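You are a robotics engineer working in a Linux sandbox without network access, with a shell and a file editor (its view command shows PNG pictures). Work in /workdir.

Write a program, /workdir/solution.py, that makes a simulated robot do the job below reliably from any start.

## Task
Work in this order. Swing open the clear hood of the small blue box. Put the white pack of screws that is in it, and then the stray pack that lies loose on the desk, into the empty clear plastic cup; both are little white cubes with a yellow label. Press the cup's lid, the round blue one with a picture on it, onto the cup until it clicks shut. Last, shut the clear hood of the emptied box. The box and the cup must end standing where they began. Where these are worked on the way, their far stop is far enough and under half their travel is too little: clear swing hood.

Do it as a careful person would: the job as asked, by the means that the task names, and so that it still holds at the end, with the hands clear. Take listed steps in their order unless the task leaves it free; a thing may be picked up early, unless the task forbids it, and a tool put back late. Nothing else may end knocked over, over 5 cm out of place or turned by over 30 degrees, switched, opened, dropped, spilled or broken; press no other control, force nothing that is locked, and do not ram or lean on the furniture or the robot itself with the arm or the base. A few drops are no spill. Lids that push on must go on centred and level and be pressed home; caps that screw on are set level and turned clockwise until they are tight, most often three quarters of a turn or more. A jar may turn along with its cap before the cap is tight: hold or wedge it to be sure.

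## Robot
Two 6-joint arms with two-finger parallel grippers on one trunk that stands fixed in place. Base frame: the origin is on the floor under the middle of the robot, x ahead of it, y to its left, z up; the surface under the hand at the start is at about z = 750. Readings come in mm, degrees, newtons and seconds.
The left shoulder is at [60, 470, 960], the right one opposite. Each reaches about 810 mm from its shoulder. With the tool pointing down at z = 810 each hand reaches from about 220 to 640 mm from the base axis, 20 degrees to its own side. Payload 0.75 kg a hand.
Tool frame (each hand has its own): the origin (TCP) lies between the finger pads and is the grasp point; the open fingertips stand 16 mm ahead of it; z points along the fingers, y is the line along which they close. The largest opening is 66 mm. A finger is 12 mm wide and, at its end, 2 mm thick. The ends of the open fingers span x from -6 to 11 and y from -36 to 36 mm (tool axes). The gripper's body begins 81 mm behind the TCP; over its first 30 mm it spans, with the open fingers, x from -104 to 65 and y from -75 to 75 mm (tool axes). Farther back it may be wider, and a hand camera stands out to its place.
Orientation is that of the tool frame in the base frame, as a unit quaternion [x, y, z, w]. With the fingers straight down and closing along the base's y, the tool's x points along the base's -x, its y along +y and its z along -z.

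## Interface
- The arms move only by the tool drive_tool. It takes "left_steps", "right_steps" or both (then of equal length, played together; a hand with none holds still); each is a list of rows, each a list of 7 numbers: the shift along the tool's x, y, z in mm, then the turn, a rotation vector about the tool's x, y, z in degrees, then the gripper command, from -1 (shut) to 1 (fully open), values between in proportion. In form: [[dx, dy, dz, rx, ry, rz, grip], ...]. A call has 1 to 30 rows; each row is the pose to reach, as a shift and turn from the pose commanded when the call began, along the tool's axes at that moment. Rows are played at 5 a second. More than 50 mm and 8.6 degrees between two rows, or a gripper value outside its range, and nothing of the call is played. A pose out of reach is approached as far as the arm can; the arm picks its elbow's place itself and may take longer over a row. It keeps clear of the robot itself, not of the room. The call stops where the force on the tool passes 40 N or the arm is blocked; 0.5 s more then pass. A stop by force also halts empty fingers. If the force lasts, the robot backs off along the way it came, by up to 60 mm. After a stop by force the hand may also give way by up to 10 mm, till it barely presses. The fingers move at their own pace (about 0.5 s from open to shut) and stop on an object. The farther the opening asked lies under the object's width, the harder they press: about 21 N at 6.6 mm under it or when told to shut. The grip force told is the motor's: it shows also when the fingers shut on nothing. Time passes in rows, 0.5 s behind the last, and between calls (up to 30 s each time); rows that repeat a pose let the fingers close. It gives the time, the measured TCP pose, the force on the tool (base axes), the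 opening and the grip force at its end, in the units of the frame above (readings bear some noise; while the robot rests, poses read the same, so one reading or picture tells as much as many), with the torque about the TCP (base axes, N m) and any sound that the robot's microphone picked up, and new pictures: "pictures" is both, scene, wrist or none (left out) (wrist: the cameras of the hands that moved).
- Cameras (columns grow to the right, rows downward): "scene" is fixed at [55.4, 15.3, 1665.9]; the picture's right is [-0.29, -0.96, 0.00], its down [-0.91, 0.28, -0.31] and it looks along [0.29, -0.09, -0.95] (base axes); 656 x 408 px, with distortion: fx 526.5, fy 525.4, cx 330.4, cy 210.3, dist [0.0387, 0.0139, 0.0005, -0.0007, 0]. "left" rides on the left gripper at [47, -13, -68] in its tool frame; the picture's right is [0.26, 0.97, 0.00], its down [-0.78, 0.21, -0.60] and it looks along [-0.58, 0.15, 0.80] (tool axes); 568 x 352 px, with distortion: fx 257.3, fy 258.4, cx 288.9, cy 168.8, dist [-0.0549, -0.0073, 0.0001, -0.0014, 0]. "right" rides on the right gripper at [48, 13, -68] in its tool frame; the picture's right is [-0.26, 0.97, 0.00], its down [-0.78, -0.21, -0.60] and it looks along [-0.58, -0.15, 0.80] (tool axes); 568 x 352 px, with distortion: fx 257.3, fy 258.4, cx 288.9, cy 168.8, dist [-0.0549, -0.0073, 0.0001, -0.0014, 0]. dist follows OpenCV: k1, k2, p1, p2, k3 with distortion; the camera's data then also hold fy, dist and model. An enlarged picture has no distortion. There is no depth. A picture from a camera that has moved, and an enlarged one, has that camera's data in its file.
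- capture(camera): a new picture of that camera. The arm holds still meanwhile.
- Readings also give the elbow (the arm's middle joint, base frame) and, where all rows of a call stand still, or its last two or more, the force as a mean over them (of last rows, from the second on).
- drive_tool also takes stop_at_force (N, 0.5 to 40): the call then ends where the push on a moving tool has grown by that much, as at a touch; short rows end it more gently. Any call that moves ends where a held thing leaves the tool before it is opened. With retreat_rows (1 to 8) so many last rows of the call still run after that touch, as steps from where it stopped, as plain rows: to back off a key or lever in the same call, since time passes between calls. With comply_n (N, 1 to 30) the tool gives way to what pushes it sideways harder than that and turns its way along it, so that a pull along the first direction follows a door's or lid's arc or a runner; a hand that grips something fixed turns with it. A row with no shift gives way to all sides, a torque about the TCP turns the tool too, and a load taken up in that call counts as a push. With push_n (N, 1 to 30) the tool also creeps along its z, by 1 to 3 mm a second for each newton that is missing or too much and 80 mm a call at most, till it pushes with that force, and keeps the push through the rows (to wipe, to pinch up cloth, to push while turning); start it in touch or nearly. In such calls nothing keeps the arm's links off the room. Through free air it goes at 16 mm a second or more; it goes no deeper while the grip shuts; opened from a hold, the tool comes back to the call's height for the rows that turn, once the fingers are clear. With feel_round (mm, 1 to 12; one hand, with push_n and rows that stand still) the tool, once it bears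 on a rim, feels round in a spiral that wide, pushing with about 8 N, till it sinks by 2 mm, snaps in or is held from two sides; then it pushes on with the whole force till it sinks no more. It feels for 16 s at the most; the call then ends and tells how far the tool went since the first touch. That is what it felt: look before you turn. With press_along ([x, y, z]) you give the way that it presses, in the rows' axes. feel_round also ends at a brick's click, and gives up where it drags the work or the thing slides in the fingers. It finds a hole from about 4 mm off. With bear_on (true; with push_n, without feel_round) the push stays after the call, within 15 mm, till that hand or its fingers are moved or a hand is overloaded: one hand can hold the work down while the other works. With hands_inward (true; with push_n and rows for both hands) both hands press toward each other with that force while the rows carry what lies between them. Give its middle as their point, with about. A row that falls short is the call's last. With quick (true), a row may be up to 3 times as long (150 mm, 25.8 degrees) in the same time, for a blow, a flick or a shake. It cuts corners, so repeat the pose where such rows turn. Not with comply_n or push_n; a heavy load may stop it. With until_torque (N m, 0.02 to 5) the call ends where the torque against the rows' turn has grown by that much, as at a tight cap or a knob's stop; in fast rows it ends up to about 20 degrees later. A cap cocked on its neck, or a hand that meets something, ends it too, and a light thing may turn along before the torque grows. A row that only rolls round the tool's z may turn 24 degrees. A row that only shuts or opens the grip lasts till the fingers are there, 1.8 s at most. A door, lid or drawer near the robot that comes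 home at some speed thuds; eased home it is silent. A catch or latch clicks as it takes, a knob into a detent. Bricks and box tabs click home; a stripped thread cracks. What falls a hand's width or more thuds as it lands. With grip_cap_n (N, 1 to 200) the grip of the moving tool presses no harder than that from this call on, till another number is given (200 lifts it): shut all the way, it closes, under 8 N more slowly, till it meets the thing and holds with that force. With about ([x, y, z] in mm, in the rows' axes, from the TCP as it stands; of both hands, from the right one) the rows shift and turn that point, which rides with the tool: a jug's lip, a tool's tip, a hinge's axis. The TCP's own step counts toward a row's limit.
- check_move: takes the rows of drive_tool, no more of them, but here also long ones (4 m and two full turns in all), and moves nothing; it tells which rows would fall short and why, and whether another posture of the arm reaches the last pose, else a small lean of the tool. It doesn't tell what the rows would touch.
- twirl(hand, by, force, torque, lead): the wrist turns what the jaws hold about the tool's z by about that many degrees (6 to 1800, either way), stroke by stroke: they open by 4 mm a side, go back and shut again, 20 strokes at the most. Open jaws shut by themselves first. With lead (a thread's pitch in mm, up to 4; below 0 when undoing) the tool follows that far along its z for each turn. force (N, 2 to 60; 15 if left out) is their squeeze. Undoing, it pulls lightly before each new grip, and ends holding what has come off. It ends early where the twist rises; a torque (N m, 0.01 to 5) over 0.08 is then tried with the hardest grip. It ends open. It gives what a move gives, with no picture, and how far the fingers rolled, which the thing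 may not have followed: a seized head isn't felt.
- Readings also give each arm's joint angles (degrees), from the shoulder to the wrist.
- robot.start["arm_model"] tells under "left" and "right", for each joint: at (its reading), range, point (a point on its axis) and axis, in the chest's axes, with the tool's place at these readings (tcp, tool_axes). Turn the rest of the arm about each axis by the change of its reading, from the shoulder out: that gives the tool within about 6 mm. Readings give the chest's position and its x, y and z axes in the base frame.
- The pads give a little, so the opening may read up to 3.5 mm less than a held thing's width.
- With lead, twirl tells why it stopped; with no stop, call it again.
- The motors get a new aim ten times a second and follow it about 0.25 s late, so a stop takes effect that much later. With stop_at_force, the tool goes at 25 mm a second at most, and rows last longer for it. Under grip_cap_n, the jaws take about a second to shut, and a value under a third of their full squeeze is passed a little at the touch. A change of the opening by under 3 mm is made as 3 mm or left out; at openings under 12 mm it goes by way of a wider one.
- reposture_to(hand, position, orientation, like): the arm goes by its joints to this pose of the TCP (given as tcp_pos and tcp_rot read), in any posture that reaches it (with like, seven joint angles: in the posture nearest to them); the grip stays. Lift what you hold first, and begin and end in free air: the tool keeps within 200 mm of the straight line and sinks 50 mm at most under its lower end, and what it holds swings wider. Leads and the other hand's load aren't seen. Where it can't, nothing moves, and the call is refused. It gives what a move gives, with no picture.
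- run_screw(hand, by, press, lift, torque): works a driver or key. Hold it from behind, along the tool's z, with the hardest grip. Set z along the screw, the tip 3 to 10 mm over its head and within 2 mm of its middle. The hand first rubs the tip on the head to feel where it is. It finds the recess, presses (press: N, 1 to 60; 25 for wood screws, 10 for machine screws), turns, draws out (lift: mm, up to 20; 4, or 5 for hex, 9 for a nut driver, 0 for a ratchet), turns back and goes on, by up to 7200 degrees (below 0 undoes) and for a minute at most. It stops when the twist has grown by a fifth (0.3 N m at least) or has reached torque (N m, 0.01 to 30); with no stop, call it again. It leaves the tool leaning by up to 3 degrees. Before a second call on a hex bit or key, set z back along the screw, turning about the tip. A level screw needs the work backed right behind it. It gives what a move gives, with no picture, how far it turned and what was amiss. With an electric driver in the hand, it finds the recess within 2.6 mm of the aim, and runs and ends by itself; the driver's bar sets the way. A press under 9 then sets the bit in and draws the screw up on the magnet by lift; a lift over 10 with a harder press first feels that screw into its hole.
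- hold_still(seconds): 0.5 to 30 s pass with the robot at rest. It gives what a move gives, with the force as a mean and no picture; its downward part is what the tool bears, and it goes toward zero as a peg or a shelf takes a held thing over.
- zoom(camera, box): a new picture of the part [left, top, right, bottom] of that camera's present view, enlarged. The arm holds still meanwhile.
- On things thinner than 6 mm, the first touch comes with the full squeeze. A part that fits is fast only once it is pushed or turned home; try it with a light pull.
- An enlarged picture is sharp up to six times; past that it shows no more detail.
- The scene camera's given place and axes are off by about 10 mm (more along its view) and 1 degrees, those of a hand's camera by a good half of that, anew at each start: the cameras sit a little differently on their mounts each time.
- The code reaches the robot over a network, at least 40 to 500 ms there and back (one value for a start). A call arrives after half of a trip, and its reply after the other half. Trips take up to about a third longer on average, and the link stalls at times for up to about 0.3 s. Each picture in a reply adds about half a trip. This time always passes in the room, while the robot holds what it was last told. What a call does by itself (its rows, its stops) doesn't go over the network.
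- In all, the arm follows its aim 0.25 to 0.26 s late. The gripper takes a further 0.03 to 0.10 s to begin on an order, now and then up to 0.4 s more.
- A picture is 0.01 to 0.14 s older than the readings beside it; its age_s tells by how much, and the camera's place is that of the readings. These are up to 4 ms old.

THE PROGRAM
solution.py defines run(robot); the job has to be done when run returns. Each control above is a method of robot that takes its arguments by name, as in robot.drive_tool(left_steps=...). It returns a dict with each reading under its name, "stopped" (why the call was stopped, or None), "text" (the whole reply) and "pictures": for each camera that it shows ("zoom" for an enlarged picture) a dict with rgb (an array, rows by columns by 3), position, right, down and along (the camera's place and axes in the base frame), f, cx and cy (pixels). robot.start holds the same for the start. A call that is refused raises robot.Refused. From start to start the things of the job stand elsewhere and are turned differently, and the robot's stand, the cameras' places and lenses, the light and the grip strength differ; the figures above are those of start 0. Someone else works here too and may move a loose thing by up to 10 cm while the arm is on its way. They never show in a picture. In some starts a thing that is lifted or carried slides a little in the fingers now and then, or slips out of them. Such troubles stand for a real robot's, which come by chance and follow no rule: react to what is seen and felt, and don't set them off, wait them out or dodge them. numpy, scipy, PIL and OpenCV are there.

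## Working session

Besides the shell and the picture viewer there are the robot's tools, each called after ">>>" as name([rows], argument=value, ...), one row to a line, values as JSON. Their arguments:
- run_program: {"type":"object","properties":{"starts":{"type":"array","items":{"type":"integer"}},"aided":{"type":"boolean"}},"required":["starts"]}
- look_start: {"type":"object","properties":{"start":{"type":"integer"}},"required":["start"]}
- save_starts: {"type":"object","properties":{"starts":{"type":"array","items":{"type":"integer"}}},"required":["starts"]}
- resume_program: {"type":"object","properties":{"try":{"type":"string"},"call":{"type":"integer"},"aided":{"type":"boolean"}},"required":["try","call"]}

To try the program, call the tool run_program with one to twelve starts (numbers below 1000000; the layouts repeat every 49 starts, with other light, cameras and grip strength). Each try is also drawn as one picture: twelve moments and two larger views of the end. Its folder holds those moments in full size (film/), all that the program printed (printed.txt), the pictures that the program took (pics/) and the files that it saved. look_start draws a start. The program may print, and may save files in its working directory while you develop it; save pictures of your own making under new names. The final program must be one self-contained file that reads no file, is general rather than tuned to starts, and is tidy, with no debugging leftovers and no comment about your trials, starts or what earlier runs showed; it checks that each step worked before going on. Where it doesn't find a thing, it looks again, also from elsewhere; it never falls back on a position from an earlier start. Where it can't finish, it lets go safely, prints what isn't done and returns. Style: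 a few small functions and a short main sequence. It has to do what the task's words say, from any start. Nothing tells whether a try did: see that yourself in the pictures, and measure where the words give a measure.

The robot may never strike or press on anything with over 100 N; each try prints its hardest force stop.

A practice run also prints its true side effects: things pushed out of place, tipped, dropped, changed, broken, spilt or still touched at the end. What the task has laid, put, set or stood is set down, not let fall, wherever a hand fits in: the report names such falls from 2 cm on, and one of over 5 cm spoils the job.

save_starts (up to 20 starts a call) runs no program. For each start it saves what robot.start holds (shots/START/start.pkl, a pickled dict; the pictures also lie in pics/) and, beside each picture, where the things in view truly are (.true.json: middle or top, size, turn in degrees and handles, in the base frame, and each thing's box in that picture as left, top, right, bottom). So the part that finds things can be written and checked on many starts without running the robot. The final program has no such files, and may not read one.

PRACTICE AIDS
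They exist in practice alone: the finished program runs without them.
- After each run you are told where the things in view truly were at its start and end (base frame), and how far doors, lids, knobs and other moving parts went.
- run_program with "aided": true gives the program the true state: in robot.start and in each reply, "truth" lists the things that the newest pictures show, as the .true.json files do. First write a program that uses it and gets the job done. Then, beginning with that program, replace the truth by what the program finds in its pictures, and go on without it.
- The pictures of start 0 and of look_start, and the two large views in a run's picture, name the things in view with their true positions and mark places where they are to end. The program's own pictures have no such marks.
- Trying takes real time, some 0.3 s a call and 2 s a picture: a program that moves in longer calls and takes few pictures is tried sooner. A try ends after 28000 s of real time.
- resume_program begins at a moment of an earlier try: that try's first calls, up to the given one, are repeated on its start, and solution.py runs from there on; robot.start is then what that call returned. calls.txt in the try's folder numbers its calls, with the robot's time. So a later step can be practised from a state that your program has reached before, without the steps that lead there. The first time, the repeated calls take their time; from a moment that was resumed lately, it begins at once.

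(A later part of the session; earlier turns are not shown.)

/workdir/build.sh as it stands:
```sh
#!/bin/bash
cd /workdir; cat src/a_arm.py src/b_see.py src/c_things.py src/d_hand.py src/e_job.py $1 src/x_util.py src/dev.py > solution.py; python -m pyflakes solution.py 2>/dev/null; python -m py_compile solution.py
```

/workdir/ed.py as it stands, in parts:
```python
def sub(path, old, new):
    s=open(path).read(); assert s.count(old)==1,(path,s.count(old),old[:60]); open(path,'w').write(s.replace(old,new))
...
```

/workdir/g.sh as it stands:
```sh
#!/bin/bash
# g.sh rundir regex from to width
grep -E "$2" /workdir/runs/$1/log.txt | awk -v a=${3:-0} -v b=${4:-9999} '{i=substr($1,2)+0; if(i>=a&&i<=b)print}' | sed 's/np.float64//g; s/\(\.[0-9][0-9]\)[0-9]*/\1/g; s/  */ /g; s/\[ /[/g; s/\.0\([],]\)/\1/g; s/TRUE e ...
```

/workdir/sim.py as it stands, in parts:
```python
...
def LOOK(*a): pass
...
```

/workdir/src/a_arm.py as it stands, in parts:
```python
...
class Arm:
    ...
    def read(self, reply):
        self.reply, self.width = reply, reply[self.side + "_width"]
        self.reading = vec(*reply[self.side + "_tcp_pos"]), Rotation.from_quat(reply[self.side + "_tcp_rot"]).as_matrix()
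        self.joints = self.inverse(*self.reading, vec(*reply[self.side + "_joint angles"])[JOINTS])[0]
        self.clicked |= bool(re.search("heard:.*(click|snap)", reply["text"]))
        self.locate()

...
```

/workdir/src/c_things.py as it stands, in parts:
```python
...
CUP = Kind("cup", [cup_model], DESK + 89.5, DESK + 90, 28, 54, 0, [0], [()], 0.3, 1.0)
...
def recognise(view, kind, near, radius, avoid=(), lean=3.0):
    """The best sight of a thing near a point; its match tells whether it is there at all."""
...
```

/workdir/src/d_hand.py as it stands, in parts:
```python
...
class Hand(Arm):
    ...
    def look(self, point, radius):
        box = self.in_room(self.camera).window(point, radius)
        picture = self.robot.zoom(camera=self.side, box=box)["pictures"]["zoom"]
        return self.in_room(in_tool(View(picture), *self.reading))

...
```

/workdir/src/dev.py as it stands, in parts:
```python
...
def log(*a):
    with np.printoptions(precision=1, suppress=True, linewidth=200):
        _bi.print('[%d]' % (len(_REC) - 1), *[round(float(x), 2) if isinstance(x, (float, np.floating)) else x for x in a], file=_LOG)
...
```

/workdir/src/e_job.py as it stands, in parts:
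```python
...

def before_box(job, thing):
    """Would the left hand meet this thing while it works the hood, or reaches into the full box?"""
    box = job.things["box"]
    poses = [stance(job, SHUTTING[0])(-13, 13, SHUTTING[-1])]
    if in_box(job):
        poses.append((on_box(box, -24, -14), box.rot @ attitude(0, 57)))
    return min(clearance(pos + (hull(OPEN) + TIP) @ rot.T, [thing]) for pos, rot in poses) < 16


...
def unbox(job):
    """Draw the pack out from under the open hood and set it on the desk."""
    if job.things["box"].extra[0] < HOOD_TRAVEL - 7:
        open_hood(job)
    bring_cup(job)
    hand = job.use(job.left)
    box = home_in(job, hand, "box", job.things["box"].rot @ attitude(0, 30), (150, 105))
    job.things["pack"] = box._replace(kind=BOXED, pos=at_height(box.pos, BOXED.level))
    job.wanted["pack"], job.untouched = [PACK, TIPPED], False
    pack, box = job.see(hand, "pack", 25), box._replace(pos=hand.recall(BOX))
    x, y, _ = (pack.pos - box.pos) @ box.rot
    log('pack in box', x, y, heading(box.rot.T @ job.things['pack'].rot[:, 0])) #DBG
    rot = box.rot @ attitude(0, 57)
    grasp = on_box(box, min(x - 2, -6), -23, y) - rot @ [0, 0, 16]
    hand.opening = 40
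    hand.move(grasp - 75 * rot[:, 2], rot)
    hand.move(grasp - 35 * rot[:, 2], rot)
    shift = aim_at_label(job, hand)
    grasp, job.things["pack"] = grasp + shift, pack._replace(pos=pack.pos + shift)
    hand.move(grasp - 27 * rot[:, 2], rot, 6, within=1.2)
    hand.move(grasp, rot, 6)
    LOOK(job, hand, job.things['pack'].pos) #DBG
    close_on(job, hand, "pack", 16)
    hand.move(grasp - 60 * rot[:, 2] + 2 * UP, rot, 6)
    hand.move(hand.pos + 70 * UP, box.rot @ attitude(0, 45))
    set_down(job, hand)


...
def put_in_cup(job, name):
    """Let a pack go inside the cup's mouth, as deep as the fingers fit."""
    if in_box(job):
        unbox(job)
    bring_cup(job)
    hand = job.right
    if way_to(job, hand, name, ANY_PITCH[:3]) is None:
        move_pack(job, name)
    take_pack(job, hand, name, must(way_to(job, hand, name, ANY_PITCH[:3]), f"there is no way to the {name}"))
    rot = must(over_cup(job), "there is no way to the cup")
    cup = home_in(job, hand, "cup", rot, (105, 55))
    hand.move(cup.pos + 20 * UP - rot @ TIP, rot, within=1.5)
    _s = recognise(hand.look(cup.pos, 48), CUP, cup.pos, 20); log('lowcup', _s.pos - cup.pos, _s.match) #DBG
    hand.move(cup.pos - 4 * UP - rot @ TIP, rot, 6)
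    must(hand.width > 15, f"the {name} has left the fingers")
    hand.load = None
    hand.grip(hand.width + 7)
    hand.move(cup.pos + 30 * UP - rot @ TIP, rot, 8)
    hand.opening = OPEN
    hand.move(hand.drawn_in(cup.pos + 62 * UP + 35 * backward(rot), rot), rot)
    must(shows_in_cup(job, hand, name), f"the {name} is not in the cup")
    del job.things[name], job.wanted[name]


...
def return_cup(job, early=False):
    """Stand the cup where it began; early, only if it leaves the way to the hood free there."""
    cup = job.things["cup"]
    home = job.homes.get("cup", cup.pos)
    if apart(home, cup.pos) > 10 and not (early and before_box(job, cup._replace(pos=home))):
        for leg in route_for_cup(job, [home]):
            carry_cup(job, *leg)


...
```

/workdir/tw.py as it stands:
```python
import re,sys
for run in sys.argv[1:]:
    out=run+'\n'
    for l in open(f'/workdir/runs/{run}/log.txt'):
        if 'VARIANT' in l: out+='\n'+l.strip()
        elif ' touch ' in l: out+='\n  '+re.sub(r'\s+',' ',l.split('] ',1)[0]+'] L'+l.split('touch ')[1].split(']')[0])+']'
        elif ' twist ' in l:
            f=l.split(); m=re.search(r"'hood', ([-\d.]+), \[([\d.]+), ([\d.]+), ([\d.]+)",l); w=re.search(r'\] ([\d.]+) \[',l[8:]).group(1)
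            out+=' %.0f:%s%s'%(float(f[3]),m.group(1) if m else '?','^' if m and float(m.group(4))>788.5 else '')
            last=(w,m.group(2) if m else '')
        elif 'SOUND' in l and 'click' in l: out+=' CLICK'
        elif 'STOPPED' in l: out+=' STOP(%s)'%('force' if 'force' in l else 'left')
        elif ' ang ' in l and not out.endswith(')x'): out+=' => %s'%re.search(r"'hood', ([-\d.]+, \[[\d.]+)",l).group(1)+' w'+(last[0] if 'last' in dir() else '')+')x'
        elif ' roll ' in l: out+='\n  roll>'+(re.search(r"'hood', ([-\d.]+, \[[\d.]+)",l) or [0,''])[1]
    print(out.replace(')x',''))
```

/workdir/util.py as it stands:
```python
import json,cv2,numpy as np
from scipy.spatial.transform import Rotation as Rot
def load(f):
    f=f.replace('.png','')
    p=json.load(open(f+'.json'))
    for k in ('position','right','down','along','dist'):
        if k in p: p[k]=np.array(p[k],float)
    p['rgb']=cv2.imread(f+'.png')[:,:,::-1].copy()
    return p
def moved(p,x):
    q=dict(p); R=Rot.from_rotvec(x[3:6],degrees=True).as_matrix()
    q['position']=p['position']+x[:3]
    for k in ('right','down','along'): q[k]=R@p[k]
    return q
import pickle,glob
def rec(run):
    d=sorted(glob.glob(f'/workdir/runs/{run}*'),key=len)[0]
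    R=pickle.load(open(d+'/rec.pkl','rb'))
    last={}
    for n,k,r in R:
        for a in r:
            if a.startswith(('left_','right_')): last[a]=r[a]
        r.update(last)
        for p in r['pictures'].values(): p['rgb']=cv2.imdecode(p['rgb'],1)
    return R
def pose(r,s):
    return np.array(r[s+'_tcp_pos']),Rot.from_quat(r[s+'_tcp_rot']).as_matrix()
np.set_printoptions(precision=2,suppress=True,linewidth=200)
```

```bash
cd /workdir && cat src/b_see.py src/c_things.py src/x_util.py src/dev.py; cat simall.sh; cat ed.py
```

```text
# ---------------------------------------------------------------- pictures

# Short straight pieces (n, 2, 3) of a thing's outline that show in a channel of the picture. They are
# "signed" if the channel is higher on their inner side; a change by "faint" counts as half an edge.
Edges = namedtuple("Edges", "pieces channel signed faint weight")
Sight = namedtuple("Sight", "kind pos rot extra match")


class View:
    """A picture without distortion, in log brightness, with its camera's place and axes."""

    def __init__(self, picture):
        self.place = vec(*picture["position"])
        self.axes = np.array([picture[name] for name in ("right", "down", "along")], float)
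        self.focal = vec(picture["f"], picture.get("fy", picture["f"]))
        self.centre = vec(picture["cx"], picture["cy"])
        rgb = np.ascontiguousarray(picture["rgb"])
        if picture.get("dist") is not None:
            lens = np.r_[np.c_[np.diag(self.focal), self.centre], [[0, 0, 1]]]
            rgb = cv2.undistort(rgb, lens, vec(*picture["dist"]))
        self.size = vec(*rgb.shape[1::-1])
        self.light = light = np.log(cv2.GaussianBlur(rgb.astype(np.float32), (0, 0), 0.8) + 20)
        self.channels = {"grey": light.mean(2), "blue": light[..., 2] - light[..., :2].mean(2),
                         "red": light[..., 0]}

    def moved(self, pos, rot):
        """The same picture with its camera carried along by a turn and a shift."""
        view = copy(self)
        view.place, view.axes = pos + rot @ self.place, self.axes @ rot.T
        return view

    def pixel(self, points):
        local = (points - self.place) @ self.axes.T
        return local[..., :2] / np.maximum(local[..., 2:], 1) * self.focal + self.centre

    def scale(self, point):
        """Pixels per mm at a point."""
        return self.focal[0] / max((point - self.place) @ self.axes[2], 1)

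    def window(self, point, radius):
        """The part of the picture around a point, for zoom."""
        half = np.minimum(radius * self.scale(point), self.size / 2)
        middle = np.clip(self.pixel(point), half, self.size - half)
        return [int(v) for v in np.r_[middle - half, middle + half]]

    def sample(self, channel, pixels):
        return cv2.remap(self.channels[channel], pixels.astype(np.float32), None, cv2.INTER_LINEAR,
                         borderValue=np.nan)


def outline(corners, count):
    """A line through the corners in short pieces; counterclockwise, its inner side is the enclosed one."""
    corners = np.array(corners, float)
    run = np.r_[0, np.cumsum(np.linalg.norm(np.diff(corners, axis=0), axis=1))]
    marks = np.linspace(0, run[-1], count + 1)
    points = np.stack([np.interp(marks, run, c) for c in corners.T], -1)
    return np.stack([points[:-1], points[1:]], 1)


def circle(radius, z):
    angles = np.linspace(0, 2 * np.pi, 61)
    points = np.c_[radius * np.cos(angles), radius * np.sin(angles), z + 0 * angles]
    return np.stack([points[:-1], points[1:]], 1)


def rectangle(x, y, z, corner):
    """The straight sides of a rounded rectangle with these half sizes."""
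    half = np.r_[outline([[corner - x, -y, z], [x - corner, -y, z]], 14),
                 outline([[x, corner - y, z], [x, y - corner, z]], 14)]
    return np.r_[half, half * [-1, -1, 1]]


def alignment(slope, edges):
    """Slopes (complex) as marks up to 1 long; those of unsigned edges point to twice their angle."""
    power = 1 if edges.signed else 2
    slope = np.where(np.isfinite(slope), slope, 0)
    return slope ** power / (np.abs(slope) ** power + edges.faint ** power)


def scan(view, shape, around, radius, yaws, avoid):
    """The best few poses of a shape that lies level near a point, found in a straightened top view."""
    cell = max(0.5, 1 / view.scale(around))
    size = max(apart(edges.pieces, [0, 0]).max() for edges in shape) + 2
    marks = np.arange(-radius - size, radius + size, cell)
    plane = np.stack([*np.meshgrid(marks, marks), np.zeros((len(marks),) * 2)], -1) + around
    pixels, maps = view.pixel(plane), np.zeros((len(yaws), *plane.shape[:2]), np.float32)
    for edges in shape:
        down, right = np.gradient(view.sample(edges.channel, pixels))
        field = alignment(2 * (right + 1j * down), edges)
        for total, yaw in zip(maps, yaws):
            ends = edges.pieces @ turn([0, 0, yaw]).T
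            normal = unit(ends[:, 1] - ends[:, 0]) @ [1j, -1, 0]
            kernel = np.zeros((2 * int(size / cell) + 1,) * 2, complex)
            spots = np.rint(ends.mean(1)[:, 1::-1] / cell).astype(int) + len(kernel) // 2
            np.add.at(kernel, tuple(spots.T), normal ** (2 - edges.signed) * edges.weight / len(ends))
            total += sum(cv2.filter2D(part(field), -1, part(kernel), borderType=0) for part in (np.real, np.imag))
    maps = gaussian_filter(maps, (0, 0.8 / cell, 0.8 / cell))
    maps[:, apart(plane, around) > radius] = -1
    for other in avoid:
        maps[:, apart(plane, other.pos) < other.kind.radius] = -1
        if other.kind.name == "lid":
            maps[:, apart(pixels, view.pixel(other.pos)) < other.kind.radius * view.scale(other.pos)] = -1
    poses = []
    for _ in range(3):
        yaw, row, column = np.unravel_index(maps.argmax(), maps.shape)
        poses.append((plane[row, column], turn([0, 0, yaws[yaw]])))
        maps[:, apart(plane, plane[row, column]) < 6] = -1
    return poses


def snap(view, model, pos, rot, spread, reach, extra=()):
    """Pull a model's outline onto the edges within reach (pixels) of it.

    model(eye, *extra) lists its Edges as seen from a place in its own axes. spread says how sure
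    the given values are: x, y, z, the three turns and the extra ones.
    """
    spread, eye = vec(*spread), (view.place - pos) @ rot

    def state(x):
        x = x * spread
        return pos + x[:3], turn(x[3:6]) @ rot, extra + x[6:]

    def drawn(x):
        p, r, more = state(x)
        return view.pixel(np.concatenate([edges.pieces for edges in model(eye, *more)]) @ r.T + p)

    shape, x = model(eye, *extra), np.zeros(len(spread))
    cuts = np.cumsum([len(edges.pieces) for edges in shape])[:-1]
    for width in np.geomspace(reach, 1.2, 9):
        ends = drawn(x)
        middle, along = ends.mean(1), unit(ends[:, 1] - ends[:, 0] + 1e-9)
        normal, steps = along[:, ::-1] * [1, -1], np.linspace(-2, 2, 25) * width
        probes = middle[:, None] + steps[:, None] * normal[:, None]
        pull, trust, match = [], [], 0
        for edges, at, n, a in zip(shape, *(np.split(v, cuts) for v in (probes, normal, along))):
            across, lengthwise = (view.sample(edges.channel, at + d[:, None])
                                  - view.sample(edges.channel, at - d[:, None]) for d in (n, a))
            mark = np.maximum(alignment(across + 1j * lengthwise, edges).real, 0)
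            near = np.exp(-0.5 * (steps / width) ** 2)
            share = np.nan_to_num(mark * across ** 2) * near
            pull.append(share @ steps / (share.sum(1) + 1e-9))
            trust.append((mark * near).max(1) * edges.weight * 100 / len(at))
            match += edges.weight * np.mean(alignment(across + 1j * lengthwise, edges).real @ near) / near.sum()
        pull, trust = np.concatenate(pull), np.concatenate(trust)
        slopes = np.array([((drawn(x + d) - ends).mean(1) * normal).sum(1) for d in 0.01 * np.eye(len(x))]) * 100
        step = 0 * x
        for _ in range(4):
            weighted = slopes * trust / (width ** 2 + 4 * (pull - step @ slopes) ** 2)
            step = np.linalg.solve(weighted @ slopes.T + np.eye(len(x)), weighted @ pull - x)
        x = x + step
    return Sight(None, *state(x), match)


# ---------------------------------------------------------------- what the things look like

HINGE = 30.0                # the hood's axis above the tray's rim
HOOD_TRAVEL = 72.0
# The shut hood's arch from its lip to its back edge, (x, z) from the axis.
ARCH = np.array([(-35.9, -26.2), (-36.4, -10), (-35.9, 0), (-34.8, 10), (-32.3, 20.2), (-27.7, 29.3), (-20.5, 35.3),
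                 (-12.3, 38.9), (-5, 39.4), (3, 38.4), (12.3, 35.3), (20.5, 31.3), (28.7, 25.2), (34.8, 17.2),
                 (36.9, 10), (35.9, 2), (30.7, -4.5)])


def facing(pieces, inner, eye):
    """The pieces, run so that a point lies on their inner side as seen from the eye."""
    side = (np.cross(pieces[:, 1] - pieces[:, 0], inner - pieces[:, 0]) * (eye - pieces[:, 0])).sum(1)
    return np.where(side[:, None, None] > 0, pieces, pieces[:, ::-1])


def finger_model(eye):
    """The dark open fingers, in the tool's axes."""
    sides = ([[15.3, 48.9, -18], [8.5, 35.2, 15]], [[7.5, 33, 16], [-1, 33, 16]], [[-2, 33.1, 15], [-13.5, 36.1, -18]])
    pieces = [facing(outline(np.multiply(side, [1, way, 1]), count), vec(3, 34.5 * way, 5), eye)[:, ::-1]
              for way in (1, -1) for side, count in zip(sides, (14, 8, 14))]
    return [Edges(np.concatenate(pieces), "grey", True, 0.1, 1)]


def pack_model(eye):
    return [Edges(rectangle(12.85, 12.85, 0, 3), "grey", True, 0.06, 1)]


def tipped_pack_model(eye):
    return [Edges(rectangle(12.85, 10.85, 0, 3), "grey", True, 0.06, 1)]


def label_model(eye):
    """The yellow label on a pack's front, from the middle of its top."""
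    sides = outline([[-13, 11.7, -15], [-13, 11.7, -2], [-13, -11.7, -2], [-13, -11.7, -15]], 30)
    return [Edges(facing(sides, vec(-13, 0, -11), eye)[:, ::-1], "blue", True, 0.1, 1)]


def cup_model(eye):
    return [Edges(circle(27.2, 0), "grey", False, 0.015, 0.65), Edges(circle(18.8, -88), "grey", False, 0.015, 0.35)]


def lid_model(eye):
    return [Edges(circle(19.25, 0), "red", True, 0.04, 0.3), Edges(circle(23.15, 0), "red", True, 0.04, 0.3),
            Edges(circle(31.45, -2), "blue", True, 0.04, 0.4)]


def glaring_lid_model(eye):
    """The lid with a lamp mirrored in its flat top: a white disc in a blue rim."""
    return [Edges(circle(28.9, 0), "red", True, 0.1, 0.5), Edges(circle(28.9, 0)[:, ::-1], "blue", True, 0.04, 0.5)]


def box_model(eye, angle=0.0):
    """The blue tray and hinge pins, and the clear hood swung open by an angle."""
    hinge, side = HINGE * UP, 5.5 * unit(np.cross([0, 1, 0], eye - HINGE * UP))
    pins = [facing(outline([[0, 32 * way, HINGE], [0, 38 * way, HINGE]], 5) + side * k, hinge, eye)
            for way in (1, -1) for k in (1, -1)]
    arches = [outline(np.insert(ARCH, 1, y, 1), 36) for y in (-38.5, 38.5)]
    ends = [outline([[x, -36, z], [x, 36, z]], 16) for x, z in ARCH[[0, -1]]]
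    ends += [outline([[-35, y, -25.6], [-14, y, -12.3]], 8) for y in (-38, 38)]
    arches, ends = (np.concatenate(part) @ turn([0, angle, 0]).T + hinge for part in (arches, ends))
    return [Edges(rectangle(39.4, 36.8, 0, 6) + [7, 0, 0], "blue", True, 0.04, 0.45),
            Edges(np.concatenate(pins), "blue", True, 0.04, 0.15),
            Edges(arches, "grey", False, 0.02, 0.2), Edges(ends, "grey", False, 0.02, 0.2)]


# level: the height of a model's origin; top: of the thing; yaws and extras: what is tried first;
# least: the match that counts as seen; lean: how well a sight tells the upright, in degrees.
Kind = namedtuple("Kind", "name models level top radius width square yaws extras least lean")
PACK = Kind("pack", [pack_model], DESK + 21.5, DESK + 22, 18, 26, 10, range(-45, 45, 10), [()], 0.6, 20)
BOXED = PACK._replace(level=PACK.level + 4)
STACKED = [PACK._replace(level=DESK + 42), PACK._replace(level=DESK + 64)]      # in the tapering cup
TIPPED = BOXED._replace(models=[tipped_pack_model], top=DESK + 26, yaws=range(-90, 90, 10))
CUP = Kind("cup", [cup_model], DESK + 89.5, DESK + 90, 28, 54, 0, [0], [()], 0.3, 1.0)
LID = Kind("lid", [lid_model, glaring_lid_model], DESK + 116, DESK + 116, 32, 63, 0, [0], [()], 0.5, 0.4)
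FALLEN = LID._replace(level=DESK + 7, top=DESK + 7)
STAND = LID._replace(top=DESK + 108, radius=18, width=36)
SEALED = LID._replace(name="shut cup", level=DESK + 93, top=DESK + 93)
BOX = Kind("box", [box_model], DESK + 8, DESK + 82, 55, 84, 35, range(-24, 25, 6), [(a,) for a in range(0, 73, 9)], 0.35, 1.5)


def recognise(view, kind, near, radius, avoid=(), lean=3.0):
    """The best sight of a thing near a point; its match tells whether it is there at all."""
    near, reach = at_height(near, kind.level), np.clip(2.5 * view.scale(near), 3, 14)

    def best(starts):
        fits = [(snap(view, model, pos, rot, [5, 5, 1.5, lean, lean, 6] + [12] * len(extra), reach, extra), model)
                for model, pos, rot, extra in starts]
        return max(fits, key=lambda fit: fit[0].match)

    def level_part(model):
        return [edges for edges in model(500 * UP) if np.abs(edges.pieces[..., 2]).max() < 5]

    sight, model = best((model, pos, rot, kind.extras[0]) for model in kind.models
                        for pos, rot in scan(view, level_part(model), near, radius, kind.yaws, avoid))
    return best((model, sight.pos, sight.rot, extra) for extra in kind.extras)[0]._replace(kind=kind)


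def _truth(robot):
    T = {}
    for n, k, r in _REC:
        for t in r.get('truth') or []:
            nm = t['name']
            T.setdefault(nm, {})
        for nm in {t['name'] for t in r.get('truth') or []}:
            T[nm] = [t for t in r['truth'] if t['name'] == nm]
    return T
def TRUTH(robot, s):
    nm = {'pack': 'sealed pack of screws', 'cup': 'clear water cup', 'lid': 'blue cup lid', 'shut cup': 'blue cup lid', 'box': 'clear swing hood'}[s.kind.name]
    L = _truth(robot).get(nm)
    if not L: return ''
    t = min(L, key=lambda t: apart(t.get('pivot', t['centre']), s.pos))
    return 'TRUE err %s %s' % (np.round((s.pos - t.get('pivot', t['centre']))[:2], 1), t.get('now', ''))
def STATE(robot):
    if 'truth' not in robot.start: return ''
    r = _REC[-1][2]
    return [(t['name'].split()[-1], *((t['now'], t['pivot']) if 'now' in t else (t['centre'], t['tilt']))) for t in r.get('truth') or [] if any(w in t['name'] for w in ('hood', 'pack', 'cup')) and 'box' not in t['name']]
def LOOK(job, hand, p):
    hand.look(p, 60)
    log('LOOK', STATE(job.robot))


# ---- practice wrapper
import pickle as _pickle, io as _io, traceback as _tb, builtins as _bi
_run = run
_REC = []
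_LOG = _io.StringIO()
def log(*a):
    with np.printoptions(precision=1, suppress=True, linewidth=200):
        _bi.print('[%d]' % (len(_REC) - 1), *[round(float(x), 2) if isinstance(x, (float, np.floating)) else x for x in a], file=_LOG)
def _pack(r):
    r = dict(r)
    r['pictures'] = {c: {**p, 'rgb': cv2.imencode('.png', np.ascontiguousarray(p['rgb']), [cv2.IMWRITE_PNG_COMPRESSION, 1])[1]} for c, p in (r.get('pictures') or {}).items()}
    return r
class _Proxy:
    def __init__(s, robot):
        s._r = robot; s.start = robot.start; s.Refused = robot.Refused
        _REC.append(('start', {}, robot.start))
    def __getattr__(s, n):
        f = getattr(s._r, n)
        def g(**kw):
            r = f(**kw); _REC.append((n, kw, {**r, 'pictures': {c: dict(p) for c, p in (r.get('pictures') or {}).items()}}))
            if r.get('stopped'): log('STOPPED', r['stopped'])
            for l in r['text'].split('\n'):
                if 'sound' in l or 'heard' in l: log('SOUND', l)
            return r
        return g
def run(robot):
    try:
        _run(_Proxy(robot))
    except Exception:
        print(_tb.format_exc()[-700:])
    finally:
        _pickle.dump([(n, k, _pack(r)) for n, k, r in _REC], open('rec.pkl', 'wb'))
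        open('log.txt', 'w').write(_LOG.getvalue())
#!/bin/bash
cd /workdir; (python sim.py $(seq 0 2 48) > v/s0.txt 2>&1 & python sim.py 1 3 $(seq 7 2 47) > v/s1.txt 2>&1; wait); cat v/s0.txt v/s1.txt | sort -n | sed 's/rows [0-9]* //; s/Done\. //; s/l:pack\[[^]]*\] //; s/\. */ /g' | grep -vE '^[0-9]+ \| $' | cut -c1-200
def sub(path, old, new):
    s=open(path).read(); assert s.count(old)==1,(path,s.count(old),old[:60]); open(path,'w').write(s.replace(old,new))
def func(path, name, new):
    """replace a top-level function"""
    import re
    s=open(path).read(); m=re.search(r'^def %s\(.*?(?=\n\n\n|\Z)'%name, s, re.S|re.M); assert m,name
    open(path,'w').write(s[:m.start()]+new.strip('\n')+('\n' if m.end()==len(s) else '')+s[m.end():])
J='/workdir/src/e_job.py'; C='/workdir/src/c_things.py'; H='/workdir/src/d_hand.py'; A='/workdir/src/a_arm.py'; B='/workdir/src/b_see.py'
```

```bash
cd /workdir && cp -r src bak/src_029 && python - <<'E'
exec(open('/workdir/ed.py').read())
sub(J,'def before_box(job, thing):','def before_box(job, thing, margin=16):')
sub(J,'[thing]) for pos, rot in poses) < 16','[thing]) for pos, rot in poses) < margin')
sub(J,'before_box(job, cup._replace(pos=home)))','before_box(job, cup._replace(pos=home), 24))')
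sub(J,"""    _s = recognise(hand.look(cup.pos, 48), CUP, cup.pos, 20); log('lowcup', _s.pos - cup.pos, _s.match) #DBG
""","")
sub(J,"""    LOOK(job, hand, job.things['pack'].pos) #DBG
""","")
E
./build.sh
```

```text
(no output)
```

>>> run_program(starts=[46,14,1,11], aided=true)

```text
start 46: the program ran to its end; ended at 582 s after 295 calls; force stops 0; side effects: none; picture: runs/030_start46/film.png
truly, at the start (base frame, mm): clear swing hood middle [418.0, 125.0, 803.0], turned to -0.0 degrees (shut 0.0, open 72.0); sealed pack of screws middle [417.0, 125.0, 765.0], turned -90.0 degrees; clear water cup middle [293.0, 18.0, 795.0], turned 40.0 degrees; sealed pack of screws middle [369.0, -142.0, 761.0], turned 100.0 degrees; blue cup lid middle [380.0, -200.0, 863.0], turned -90.0 degrees; blue bottle cap middle [488.0, 329.0, 1061.0], turned -50.0 degrees; white talc bottle middle [380.0, -200.0, 803.0], turned -90.0 degrees; loudspeaker module middle [484.0, -118.0, 755.0], turned -87.0 degrees; large water bottle middle [488.0, 329.0, 907.0], turned -50.0 degrees; white phone battery middle [533.0, -96.0, 755.0], turned -87.0 degrees; used tissue wad middle [546.0, -151.0, 753.0]; opened grey phone middle [547.0, -95.0, 753.0], turned -87.0 degrees; blue swing-hood box middle [429.0, 125.0, 772.0], turned -90.0 degrees; black main board middle [596.0, -92.0, 755.0], turned -87.0 degrees; green main board middle [566.0, -250.0, 755.0], turned 112.0 degrees; orange precision screwdriver middle [600.0, -190.0, 754.0], turned 108.0 degrees
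truly, at the end (base frame, mm): clear swing hood middle [413.0, 126.0, 803.0], turned to -0.0 degrees (shut 0.0, open 72.0); clear water cup middle [297.0, 21.0, 795.0], turned 43.0 degrees; blue bottle cap middle [488.0, 329.0, 1061.0], turned -50.0 degrees; large water bottle middle [488.0, 329.0, 907.0], turned -50.0 degrees; black head mount plate middle [474.0, -445.0, 758.0], turned -86.0 degrees; light blue taped cable middle [486.0, -603.0, 713.0]; short side strap middle [472.0, -409.0, 757.0]; black head strap middle [518.0, -447.0, 759.0]
truly, parts that move: clear swing hood turns from 0 (shut) to 72 (open) degrees: -0 at the start, -0 to 72 on the way, -0 at the end; watch bracelet end turns from 0 (shut) to 100 (open) degrees: -0 at the start, -0 to -0 on the way, -0 at the end; warmer switch slides from 0 (shut) to 16 (open) mm: -0 at the start, -0 to -0 on the way, -0 at the end
Done.

start 14: the program ran to its end; ended at 576 s after 302 calls; force stops 0; side effects: none; picture: runs/030_start14/film.png
truly, at the start (base frame, mm): clear swing hood middle [518.0, 25.0, 803.0], turned to -0.0 degrees (shut 0.0, open 72.0); sealed pack of screws middle [517.0, 25.0, 765.0], turned -90.0 degrees; clear water cup middle [446.0, -169.0, 795.0], turned -120.0 degrees; sealed pack of screws middle [307.0, -135.0, 761.0], turned -130.0 degrees; blue bottle cap middle [588.0, 229.0, 1061.0], turned -50.0 degrees; blue cup lid middle [480.0, -300.0, 863.0], turned -90.0 degrees; large water bottle middle [588.0, 229.0, 907.0], turned -50.0 degrees; blue swing-hood box middle [529.0, 25.0, 772.0], turned -90.0 degrees; white talc bottle middle [480.0, -300.0, 803.0], turned -90.0 degrees; loudspeaker module middle [584.0, -218.0,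 755.0], turned -87.0 degrees; red precision screwdriver middle [659.0, -96.0, 754.0], turned -131.0 degrees
truly, at the end (base frame, mm): clear swing hood middle [519.0, 41.0, 803.0], turned to -0.0 degrees (shut 0.0, open 72.0); white talc bottle cap middle [480.0, -300.0, 855.0], turned -90.0 degrees; blue bottle cap middle [588.0, 229.0, 1061.0], turned -50.0 degrees; black head mount plate middle [574.0, -545.0, 758.0], turned -86.0 degrees; large water bottle middle [588.0, 229.0, 907.0], turned -50.0 degrees; white talc bottle middle [480.0, -300.0, 803.0], turned -90.0 degrees
truly, parts that move: clear swing hood turns from 0 (shut) to 72 (open) degrees: -0 at the start, -0 to 72 on the way, -0 at the end; warmer switch slides from 0 (shut) to 16 (open) mm: -0 at the start, -0 to -0 on the way, -0 at the end; watch bracelet end turns from 0 (shut) to 100 (open) degrees: -0 at the start, -0 to -0 on the way, -0 at the end
Trouble: the box is not where it was
Trouble: the pack is not where it was
Done.

start 1: the program ran to its end; ended at 585 s after 265 calls; force stops 0; side effects: hood box was pushed out of place; hood box lid is still touched; picture: runs/030_start1/film.png
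truly, at the start (base frame, mm): clear swing hood middle [468.0, 25.0, 803.0], turned to -0.0 degrees (shut 0.0, open 72.0); sealed pack of screws middle [467.0, 25.0, 765.0], turned -90.0 degrees; clear water cup middle [378.0, -58.0, 795.0], turned 158.0 degrees; sealed pack of screws middle [237.0, -280.0, 761.0], turned -103.0 degrees; blue cup lid middle [430.0, -300.0, 863.0], turned -90.0 degrees; large water bottle middle [538.0, 229.0, 907.0], turned -50.0 degrees; blue swing-hood box middle [479.0, 25.0, 772.0], turned -90.0 degrees; white talc bottle middle [430.0, -300.0, 803.0], turned -90.0 degrees; loudspeaker module middle [534.0, -218.0, 755.0], turned -87.0 degrees; red precision screwdriver middle [609.0, -96.0, 754.0], turned -131.0 degrees; steel wristwatch middle [732.0, 12.0, 899.0], turned -62.0 degrees; white phone battery middle [583.0, -196.0, 755.0], turned -87.0 degrees; used tissue wad middle [596.0, -251.0, 753.0]; opened grey phone middle [597.0, -195.0, 753.0], turned -87.0 degrees; small black screwdriver middle [654.0, -7.0, 753.0], turned 58.0 degrees; blue pry stick middle [673.0, -35.0, 753.0], turned -120.0 degrees
truly, at the end (base frame, mm): clear swing hood middle [252.0, 432.0, 1026.0], turned to 12.6 degrees (shut 0.0, open 72.0); clear water cup middle [373.0, -104.0, 795.0], turned 158.0 degrees; sealed pack of screws middle [237.0, -280.0, 761.0], turned -103.0 degrees; blue cup lid middle [430.0, -300.0, 863.0], turned -90.0 degrees; black head mount plate middle [524.0, -545.0, 758.0], turned -86.0 degrees; white talc bottle cap middle [430.0, -300.0, 855.0], turned -90.0 degrees; short side strap middle [522.0, -509.0, 757.0]; large water bottle middle [538.0, 229.0, 907.0], turned -50.0 degrees; black head strap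 middle [568.0, -547.0, 759.0]; white talc bottle middle [430.0, -300.0, 803.0], turned -90.0 degrees; light blue taped cable middle [536.0, -703.0, 713.0]
truly, parts that move: clear swing hood turns from 0 (shut) to 72 (open) degrees: -0 at the start, -0 to 14.7 on the way, 12.6 at the end; watch bracelet end turns from 0 (shut) to 100 (open) degrees: -0 at the start, -0 to -0 on the way, -0 at the end; warmer switch slides from 0 (shut) to 16 (open) mm: -0 at the start, -0 to -0 on the way, -0 at the end
Trouble: the box is not where it was
Trouble: the box is not where it was
Trouble: the box is not where it was
Trouble: the box is not where it was
The box does not show.
Trouble: the box is not where it was
Trouble: the box is not where it was
Not done: open the hood, put the box's pack into the cup, put the stray pack into the cup, press the lid onto the cup, bring the cup back, shut the hood, leave the cup where it began

start 11: the program ran to its end; ended at 569 s after 272 calls; force stops 0; side effects: none; picture: runs/030_start11/film.png
truly, at the start (base frame, mm): clear swing hood middle [468.0, 75.0, 803.0], turned to -0.0 degrees (shut 0.0, open 72.0); sealed pack of screws middle [467.0, 75.0, 765.0], turned -90.0 degrees; clear water cup middle [303.0, 45.0, 795.0], turned 68.0 degrees; sealed pack of screws middle [318.0, -281.0, 761.0], turned -119.0 degrees; blue cup lid middle [430.0, -250.0, 863.0], turned -90.0 degrees; blue bottle cap middle [538.0, 279.0, 1061.0], turned -50.0 degrees; white talc bottle middle [430.0, -250.0, 803.0], turned -90.0 degrees; large water bottle middle [538.0, 279.0, 907.0], turned -50.0 degrees; blue swing-hood box middle [479.0, 75.0, 772.0], turned -90.0 degrees; loudspeaker module middle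 [534.0, -168.0, 755.0], turned -87.0 degrees; white phone battery middle [583.0, -146.0, 755.0], turned -87.0 degrees; opened grey phone middle [597.0, -145.0, 753.0], turned -87.0 degrees; used tissue wad middle [596.0, -201.0, 753.0]; red precision screwdriver middle [609.0, -46.0, 754.0], turned -131.0 degrees; black main board middle [647.0, -142.0, 755.0], turned -87.0 degrees; steel wristwatch middle [732.0, 63.0, 899.0], turned -62.0 degrees
truly, at the end (base frame, mm): clear swing hood middle [465.0, 76.0, 803.0], turned to -0.0 degrees (shut 0.0, open 72.0); sealed pack of screws middle [302.0, 44.0, 780.0], turned 149.0 degrees; clear water cup middle [302.0, 45.0, 795.0], turned 71.0 degrees; blue bottle cap middle [538.0, 279.0, 1061.0], turned -50.0 degrees; large water bottle middle [538.0, 279.0, 907.0], turned -50.0 degrees; black head mount plate middle [524.0, -494.0, 758.0], turned -86.0 degrees; short side strap middle [522.0, -459.0, 757.0]; light blue taped cable middle [536.0, -653.0, 713.0]; white talc bottle cap middle [430.0, -250.0, 855.0], turned -90.0 degrees; warmer switch middle [487.0, 714.0, 783.0], slid to -0.0 (shut 0.0, open 16.0); blue cup lid middle [302.0, 45.0, 840.0], turned -59.0 degrees
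truly, parts that move: clear swing hood turns from 0 (shut) to 72 (open) degrees: -0 at the start, -0 to 72 on the way, -0 at the end; warmer switch slides from 0 (shut) to 16 (open) mm: -0 at the start, -0 to -0 on the way, -0 at the end; watch bracelet end turns from 0 (shut) to 100 (open) degrees: -0 at the start, -0 to -0 on the way, -0 at the end
Done.
```

```bash
cd /workdir && python tw.py runs/030_start46 runs/030_start14 runs/030_start11; ./g.sh runs/030_start1 "touch|twist|STOPPED|SOUND|TROUBLE|sight box|left move" 1 60 230 | tail -32
```

```text
Traceback (most recent call last):
  File "/workdir/tw.py", line 4, in <module>
    for l in open(f'/workdir/runs/{run}/log.txt'):
             ~~~~^^^^^^^^^^^^^^^^^^^^^^^^^^^^^^^^
FileNotFoundError: [Errno 2] No such file or directory: '/workdir/runs/runs/030_start46/log.txt'
grep: /workdir/runs/runs/030_start1/log.txt: No such file or directory
```

View /workdir/runs/030_start1/film.png

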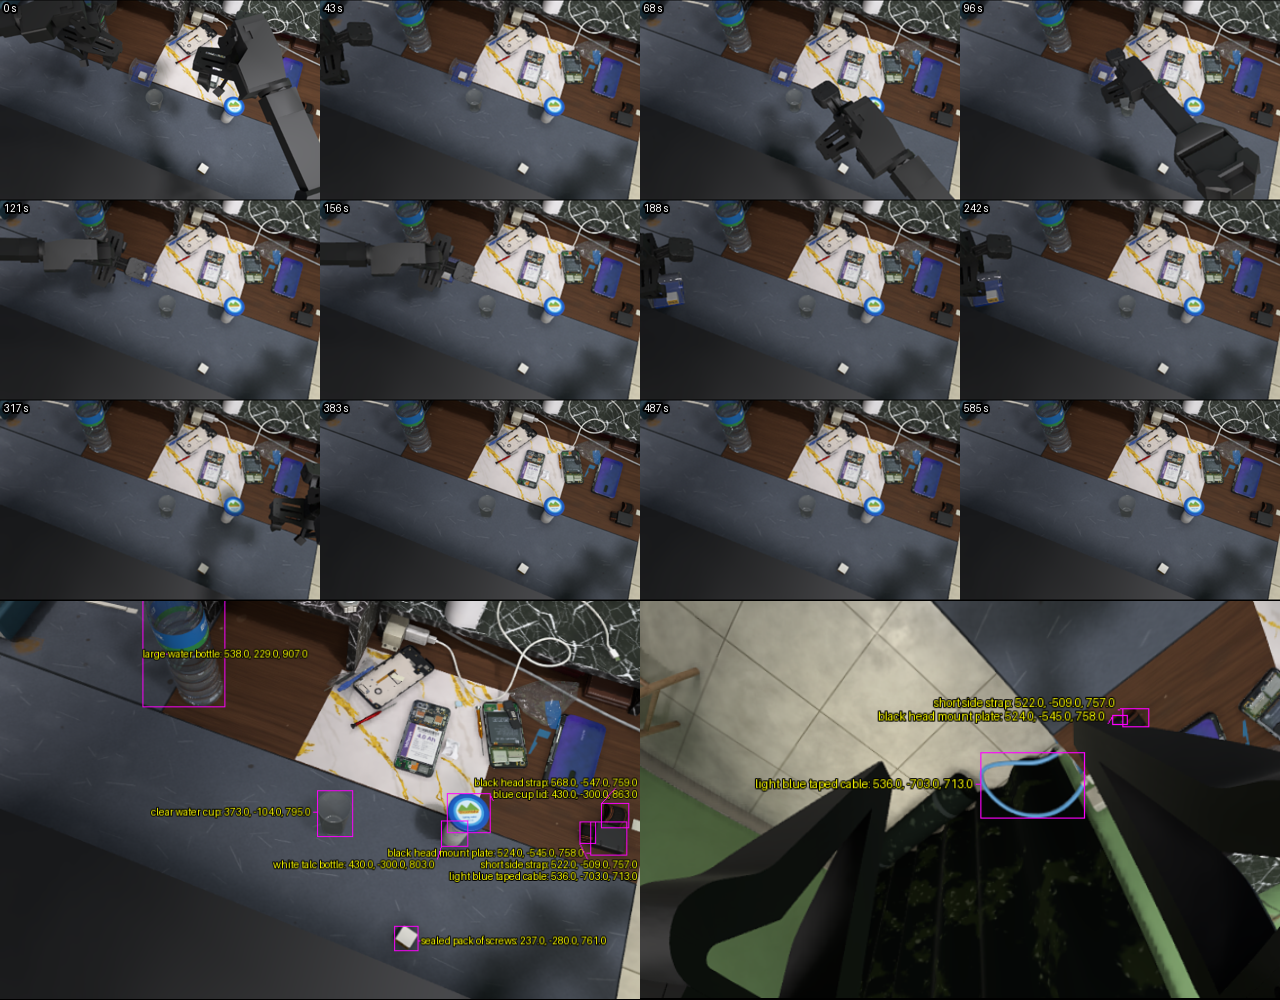

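```bash
cd /workdir && python tw.py 030_start46 030_start14 030_start11; ./g.sh 030_start1 "touch|twist|STOPPED|SOUND|TROUBLE|sight box|left move|->" 35 75 230 | head -36
```

```text
030_start46

  [61] L24.0 [-2.6 -2.1 2.1] 14:0.2 16:0.2 19:0.1 22:0.3 22:4.9 22:8.0
  roll>60.8, [406.0
  roll>72.0, [406.0
  roll>33.2, [412.0
  roll>6.8, [416.0
  [257] L18.0 [-0.3 0.7 0.1] 17:13.7 20:10.5 22:7.4 24:6.1 27:3.7 CLICK 30:0.3
030_start14

  [41] L24.0 [-1. -0.6 1.5] 14:0.1 16:0.2 19:0.2 22:0.3 22:0.2 22:6.1
  roll>64.6, [499.0
  roll>72.0, [500.0
  roll>34.8, [502.0
  roll>10.3, [503.0
  [286] L18.0 [-2. 0.8 -0.3] STOP(left) 17:18.4 20:15.6 22:12.8 24:9.5 27:5.7 30:3.4 CLICK 32:0.2
030_start11

  [59] L24.0 [-0.9 0.3 0.4] 14:0.1 16:0.2 19:0.2 22:0.3 22:0.3 22:6.8
  roll>60.4, [456.0
  roll>72.0, [456.0
  roll>33.4, [465.0
  roll>5.6, [468.0
  [234] L18.0 [-0.4 -0. -0.1] 17:14.5 20:11.4 22:8.4 24:5.5 27:4.7 30:4.1 CLICK 32:0.2
[40] -> [377.6 -62.1 839.5] off [-0. 0.3 -0.3 -2.2 1.6 -2.7] e [-0.4 -4.1] 
[42] right grip 0 8 -> 53.4 6.7
[46] right grip 66.0 200 -> 65.9 0.1
[49] -> [371.9 -107.9 839.5] off [-0. 0.3 -0.3 -2.2 1.6 -2.7] e [-1.1 -3.9] 
[56] left move [410.9 75.8 922.5] err [0.7 -0.3 -1.1] [0. -0.1 0.2] F [-1. 2.1 3.9] w 65.9
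[57] left sight box [480.8 31.7 758.1] [-0.5 0.8 0.3] [0.4] 0.65
[57] -> [481.8 30. 758. ] off [-0. 0.5 0.1 -3.4 -1.2 -0.4] e [9.8 5. ] -0.0
[58] left move [430.3 50.2 883.6] err [-3.5 -3.6 0.5] [0.2 0.2 -0.3] F [-10.5 14.8 0.9] w 65.9
[59] left sight box [481.9 30.1 757.6] [-0.4 0.4 -0.2] [0.2] 0.62
[59] -> [482.4 30.2 758. ] off [-0. 0.5 0.1 -3.5 -1.2 -0.5] e [10.4 5.2] -0.0
[60] left move [445.9 30. 872.3] err [-1.1 -1. 2. ] [0.3 -0.4 -0.3] F [-1.7 0. 5. ] w 60.0
[61] left move [466.3 29.9 826.6] err [-0.7 -0.7 -0.6] [-0.3 -0. -0.2] F [-12.2 13.9 3.7] w 60.0
[62] touch 24.0 [-0.9 -0.5 -0.7] 60.8 [4.7 -8.8 15.1]
[64] twist 24.0 14.0 [-1. -0.2 -0.7] 61.0 [-8.4 7.9 15.3] [('hood', 0.1, [471, 25, 788])]
[65] twist 20.8 16.5 [-0. -0. -2.3] 61.9 [-11.9 12.2 16. ] [('hood', 0.3, [472, 25, 788])]
[66] twist 17.6 19.0 [-0.4 0.1 -1.8] 61.4 [-8.5 8.5 17.1] [('hood', 0.2, [472, 25, 788])]
[67] twist 14.4 21.5 [0.1 0.7 -2.8] 62.2 [-11. 12.7 18.4] [('hood', 1.4, [472, 25, 788])]
[68] twist 11.2 22.0 [0.6 1.3 -3.5] 62.6 [-11.6 11.6 18.3] [('hood', 5.7, [471, 25, 788])]
[69] twist 8.0 22.0 [0.7 1.6 -3.6] 62.6 [-11.2 13. 18.7] [('hood', 8.8, [471, 25, 788])]
[71] left move [475.1 39.8 871.7] err [-1.4 1.1 -13.8] [1. 1.1 0. ] F [19.3 -19.7 -5.6] w 65.9
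[72] left move [460.3 54.5 930. ] err [2.9 -0.4 -3.5] [0.4 0.3 -0. ] F [1.1 -2.7 -8.8] w 65.9
[74] left move [430.9 50.5 883.6] err [0.7 0.7 -1.1] [0.4 0.2 0.2] F [-0.8 -1.2 4.3] w 65.9
[75] left sight box [513.3 36.5 758.7] [-0.1 -0.8 -1.6] [8.5] 0.34
[75] TROUBLE the box is not where it was [('hood', 13.8, [434, 52, 854]), ('screws', [425, 46, 826], 19), ('cup', [373, -104, 795], 0), ('screws', [237, -280, 761], 0), ('lid', [430, -300, 863], 0)]
```

```bash
cd /workdir && for d in runs/02[6-9]_* runs/030_*; do echo -n "$d: "; grep -E "\] twist" $d/log.txt | sed -E 's/\[ +/[/g; s/ +/ /g' | awk '{gsub(/[\[\]]/," "); $0=$0; printf "%s/%s/%s ", int($4), $7, $8}'; echo; done | cut -c1-260; python - <<'E'
import sys; sys.path.insert(0,'/workdir')
import util, numpy as np
R=util.rec('030_start1')
for i in range(68,73):
    n,k,r=R[i]; print(i,n,r['left_tcp_pos'],r['left_width'],r['left_gripper_force'],r['left_contact_force'],[(t['now'],t['pivot']) for t in r.get('truth',[]) if 'now' in t and 'hood' in t['name']])
E
```

```text
runs/026_start14: 0/61.0/3.8 0/61.2/-0.7 0/61.2/-13. 0/61.4/-14.2 -1/61.4/-14. 0/61.6/-15.2 0/61.4/-2.1 0/61.2/-17.1 0/62.5/-8.1 0/62.3/-14.2 0/62.3/-16.6 0/62.3/-17.5 -1/61.6/3.3 -2/61.4/16.8 -2/61.4/14.6 -2/61.2/13.7 -3/61.0/10.7 -2/61.0/0.9 
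runs/026_start26: 0/60.7/-2.1 0/61.4/-5.2 0/61.4/-12.8 0/61.4/-12.4 0/61.4/-13.2 0/61.4/-13.2 -1/61.2/5.4 -2/61.3/18.5 -2/61.3/18.2 -2/61.3/17.8 -2/61.3/16.8 -3/61.5/16.6 -2/61.8/15.2 -3/61.8/14.6 
runs/026_start38: 0/61.6/6.6 0/62.8/-12. 0/62.8/-13.1 0/62.8/-14. 0/62.8/-12.8 0/62.8/-15.2 0/61.6/-15.7 -1/61.6/21.2 -1/61.6/17.2 
runs/026_start46: 0/59.4/4.6 -1/58.3/-12.8 -2/66.0/-17.6 -2/62.7/-13.5 -2/62.9/-12.9 -2/62.9/-13.8 -3/61.2/7.1 -2/61.2/13.5 -2/61.2/13.5 -3/61.2/13.5 -3/61.2/12.2 -3/61.2/11.8 -3/61.6/10. -4/61.6/8.7 -4/61.2/5.9 -5/61.2/14. -5/61.4/11.5 -5/61.4/9.7 -5/61.6/12.
runs/027_start46: 10/-1.1/60.7 13/-1.5/61.2 16/-1.3/60.9 19/-2./61.2 22/-2.1/61.2 26/-2.3/61.2 14/-2.9/61.4 16/-2.6/61.2 18/-2.2/60.9 21/-3.4/61.4 23/-3.4/61.6 26/-4.3/62.3 28/-4.1/62.0 31/-4.2/62.7 33/-4.4/62.7 10/-1.1/59.4 13/0.2/58.3 16/-5.2/64.9 19/-4.3/62
runs/028_start46: 14/-0.9/59.6 16/-0.6/59.4 19/0.1/58.1 21/0.1/58.1 24/0.1/58.1 12/-2.5/60.3 15/-3.4/60.7 18/-3.4/60.9 21/-3.7/61.2 24/-3.4/61.2 27/-3.7/61.8 30/-4./62.0 33/-4.3/62.5 36/-4.7/62.9 14/-1.6/59.8 16/0./58.3 19/-0.8/59.2 21/-0.9/58.7 24/-1.2/58.7 1
runs/029_start46: 14/-0.6/59.8 16/0.1/59.2 19/0.8/58.1 21/0.8/58.1 24/0.6/58.1 12/0.2/60.9 14/0.1/60.9 16/0.1/60.9 18/0.1/60.9 20/-0.1/60.9 22/0./60.9 24/-1./62.0 26/-1.4/62.0 28/-1.2/61.4 30/-1.3/61.2 14/-1.1/59.8 16/-0.5/59.4 19/-0./58.1 21/-0.2/58.1 24/-0.5
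runs/030_start1: 14/-0.7/61.0 16/-2.3/61.9 19/-1.8/61.4 21/-2.8/62.2 22/-3.5/62.6 22/-3.6/62.6 
runs/030_start11: 14/0.2/61.0 16/0.2/61.2 19/-0./61.2 21/-0.8/61.9 22/-0.6/62.1 22/-1.6/62.3 17/-0.5/61.4 19/-0.5/61.6 22/-0.5/61.6 24/-0.4/61.6 27/-0.8/61.9 29/-1.1/62.1 32/-1.5/62.3 
runs/030_start14: 14/1.4/61.0 16/0.9/61.0 19/0.4/61.6 21/0.5/61.8 22/1.3/61.4 22/-0.1/62.3 17/-0.4/59.9 19/-0.3/59.9 22/-0.2/59.9 24/-0.2/59.9 27/-0.9/59.9 29/-0.6/59.1 32/-1.5/61.9 
runs/030_start46: 14/2./60.5 16/-1.6/61.6 19/-0.8/60.7 21/-1.8/61.6 22/-2./61.6 22/-2.1/61.6 17/0.2/61.2 19/0.1/61.2 22/0.2/61.2 24/-1.5/62.7 27/-1.4/62.7 29/-1.7/63.1 
68 drive_tool [467.2, 25.5, 826.0] 62.6 11.9 [-11.6, 11.6, 18.3] [(5.7, [471.0, 25.0, 788.0])]
69 drive_tool [469.1, 25.2, 826.8] 62.6 12.1 [-11.2, 13.0, 18.7] [(8.8, [471.0, 25.0, 788.0])]
70 drive_tool [471.7, 25.1, 828.8] 65.9 0.2 [-18.8, 17.5, -1.0] [(14.7, [473.0, 25.0, 793.0])]
71 drive_tool [463.2, 34.6, 863.9] 65.9 0.2 [19.3, -19.7, -5.6] [(14.6, [465.0, 35.0, 828.0])]
72 drive_tool [452.0, 48.0, 932.3] 65.9 0.2 [1.1, -2.7, -8.8] [(14.6, [454.0, 48.0, 897.0])]
```

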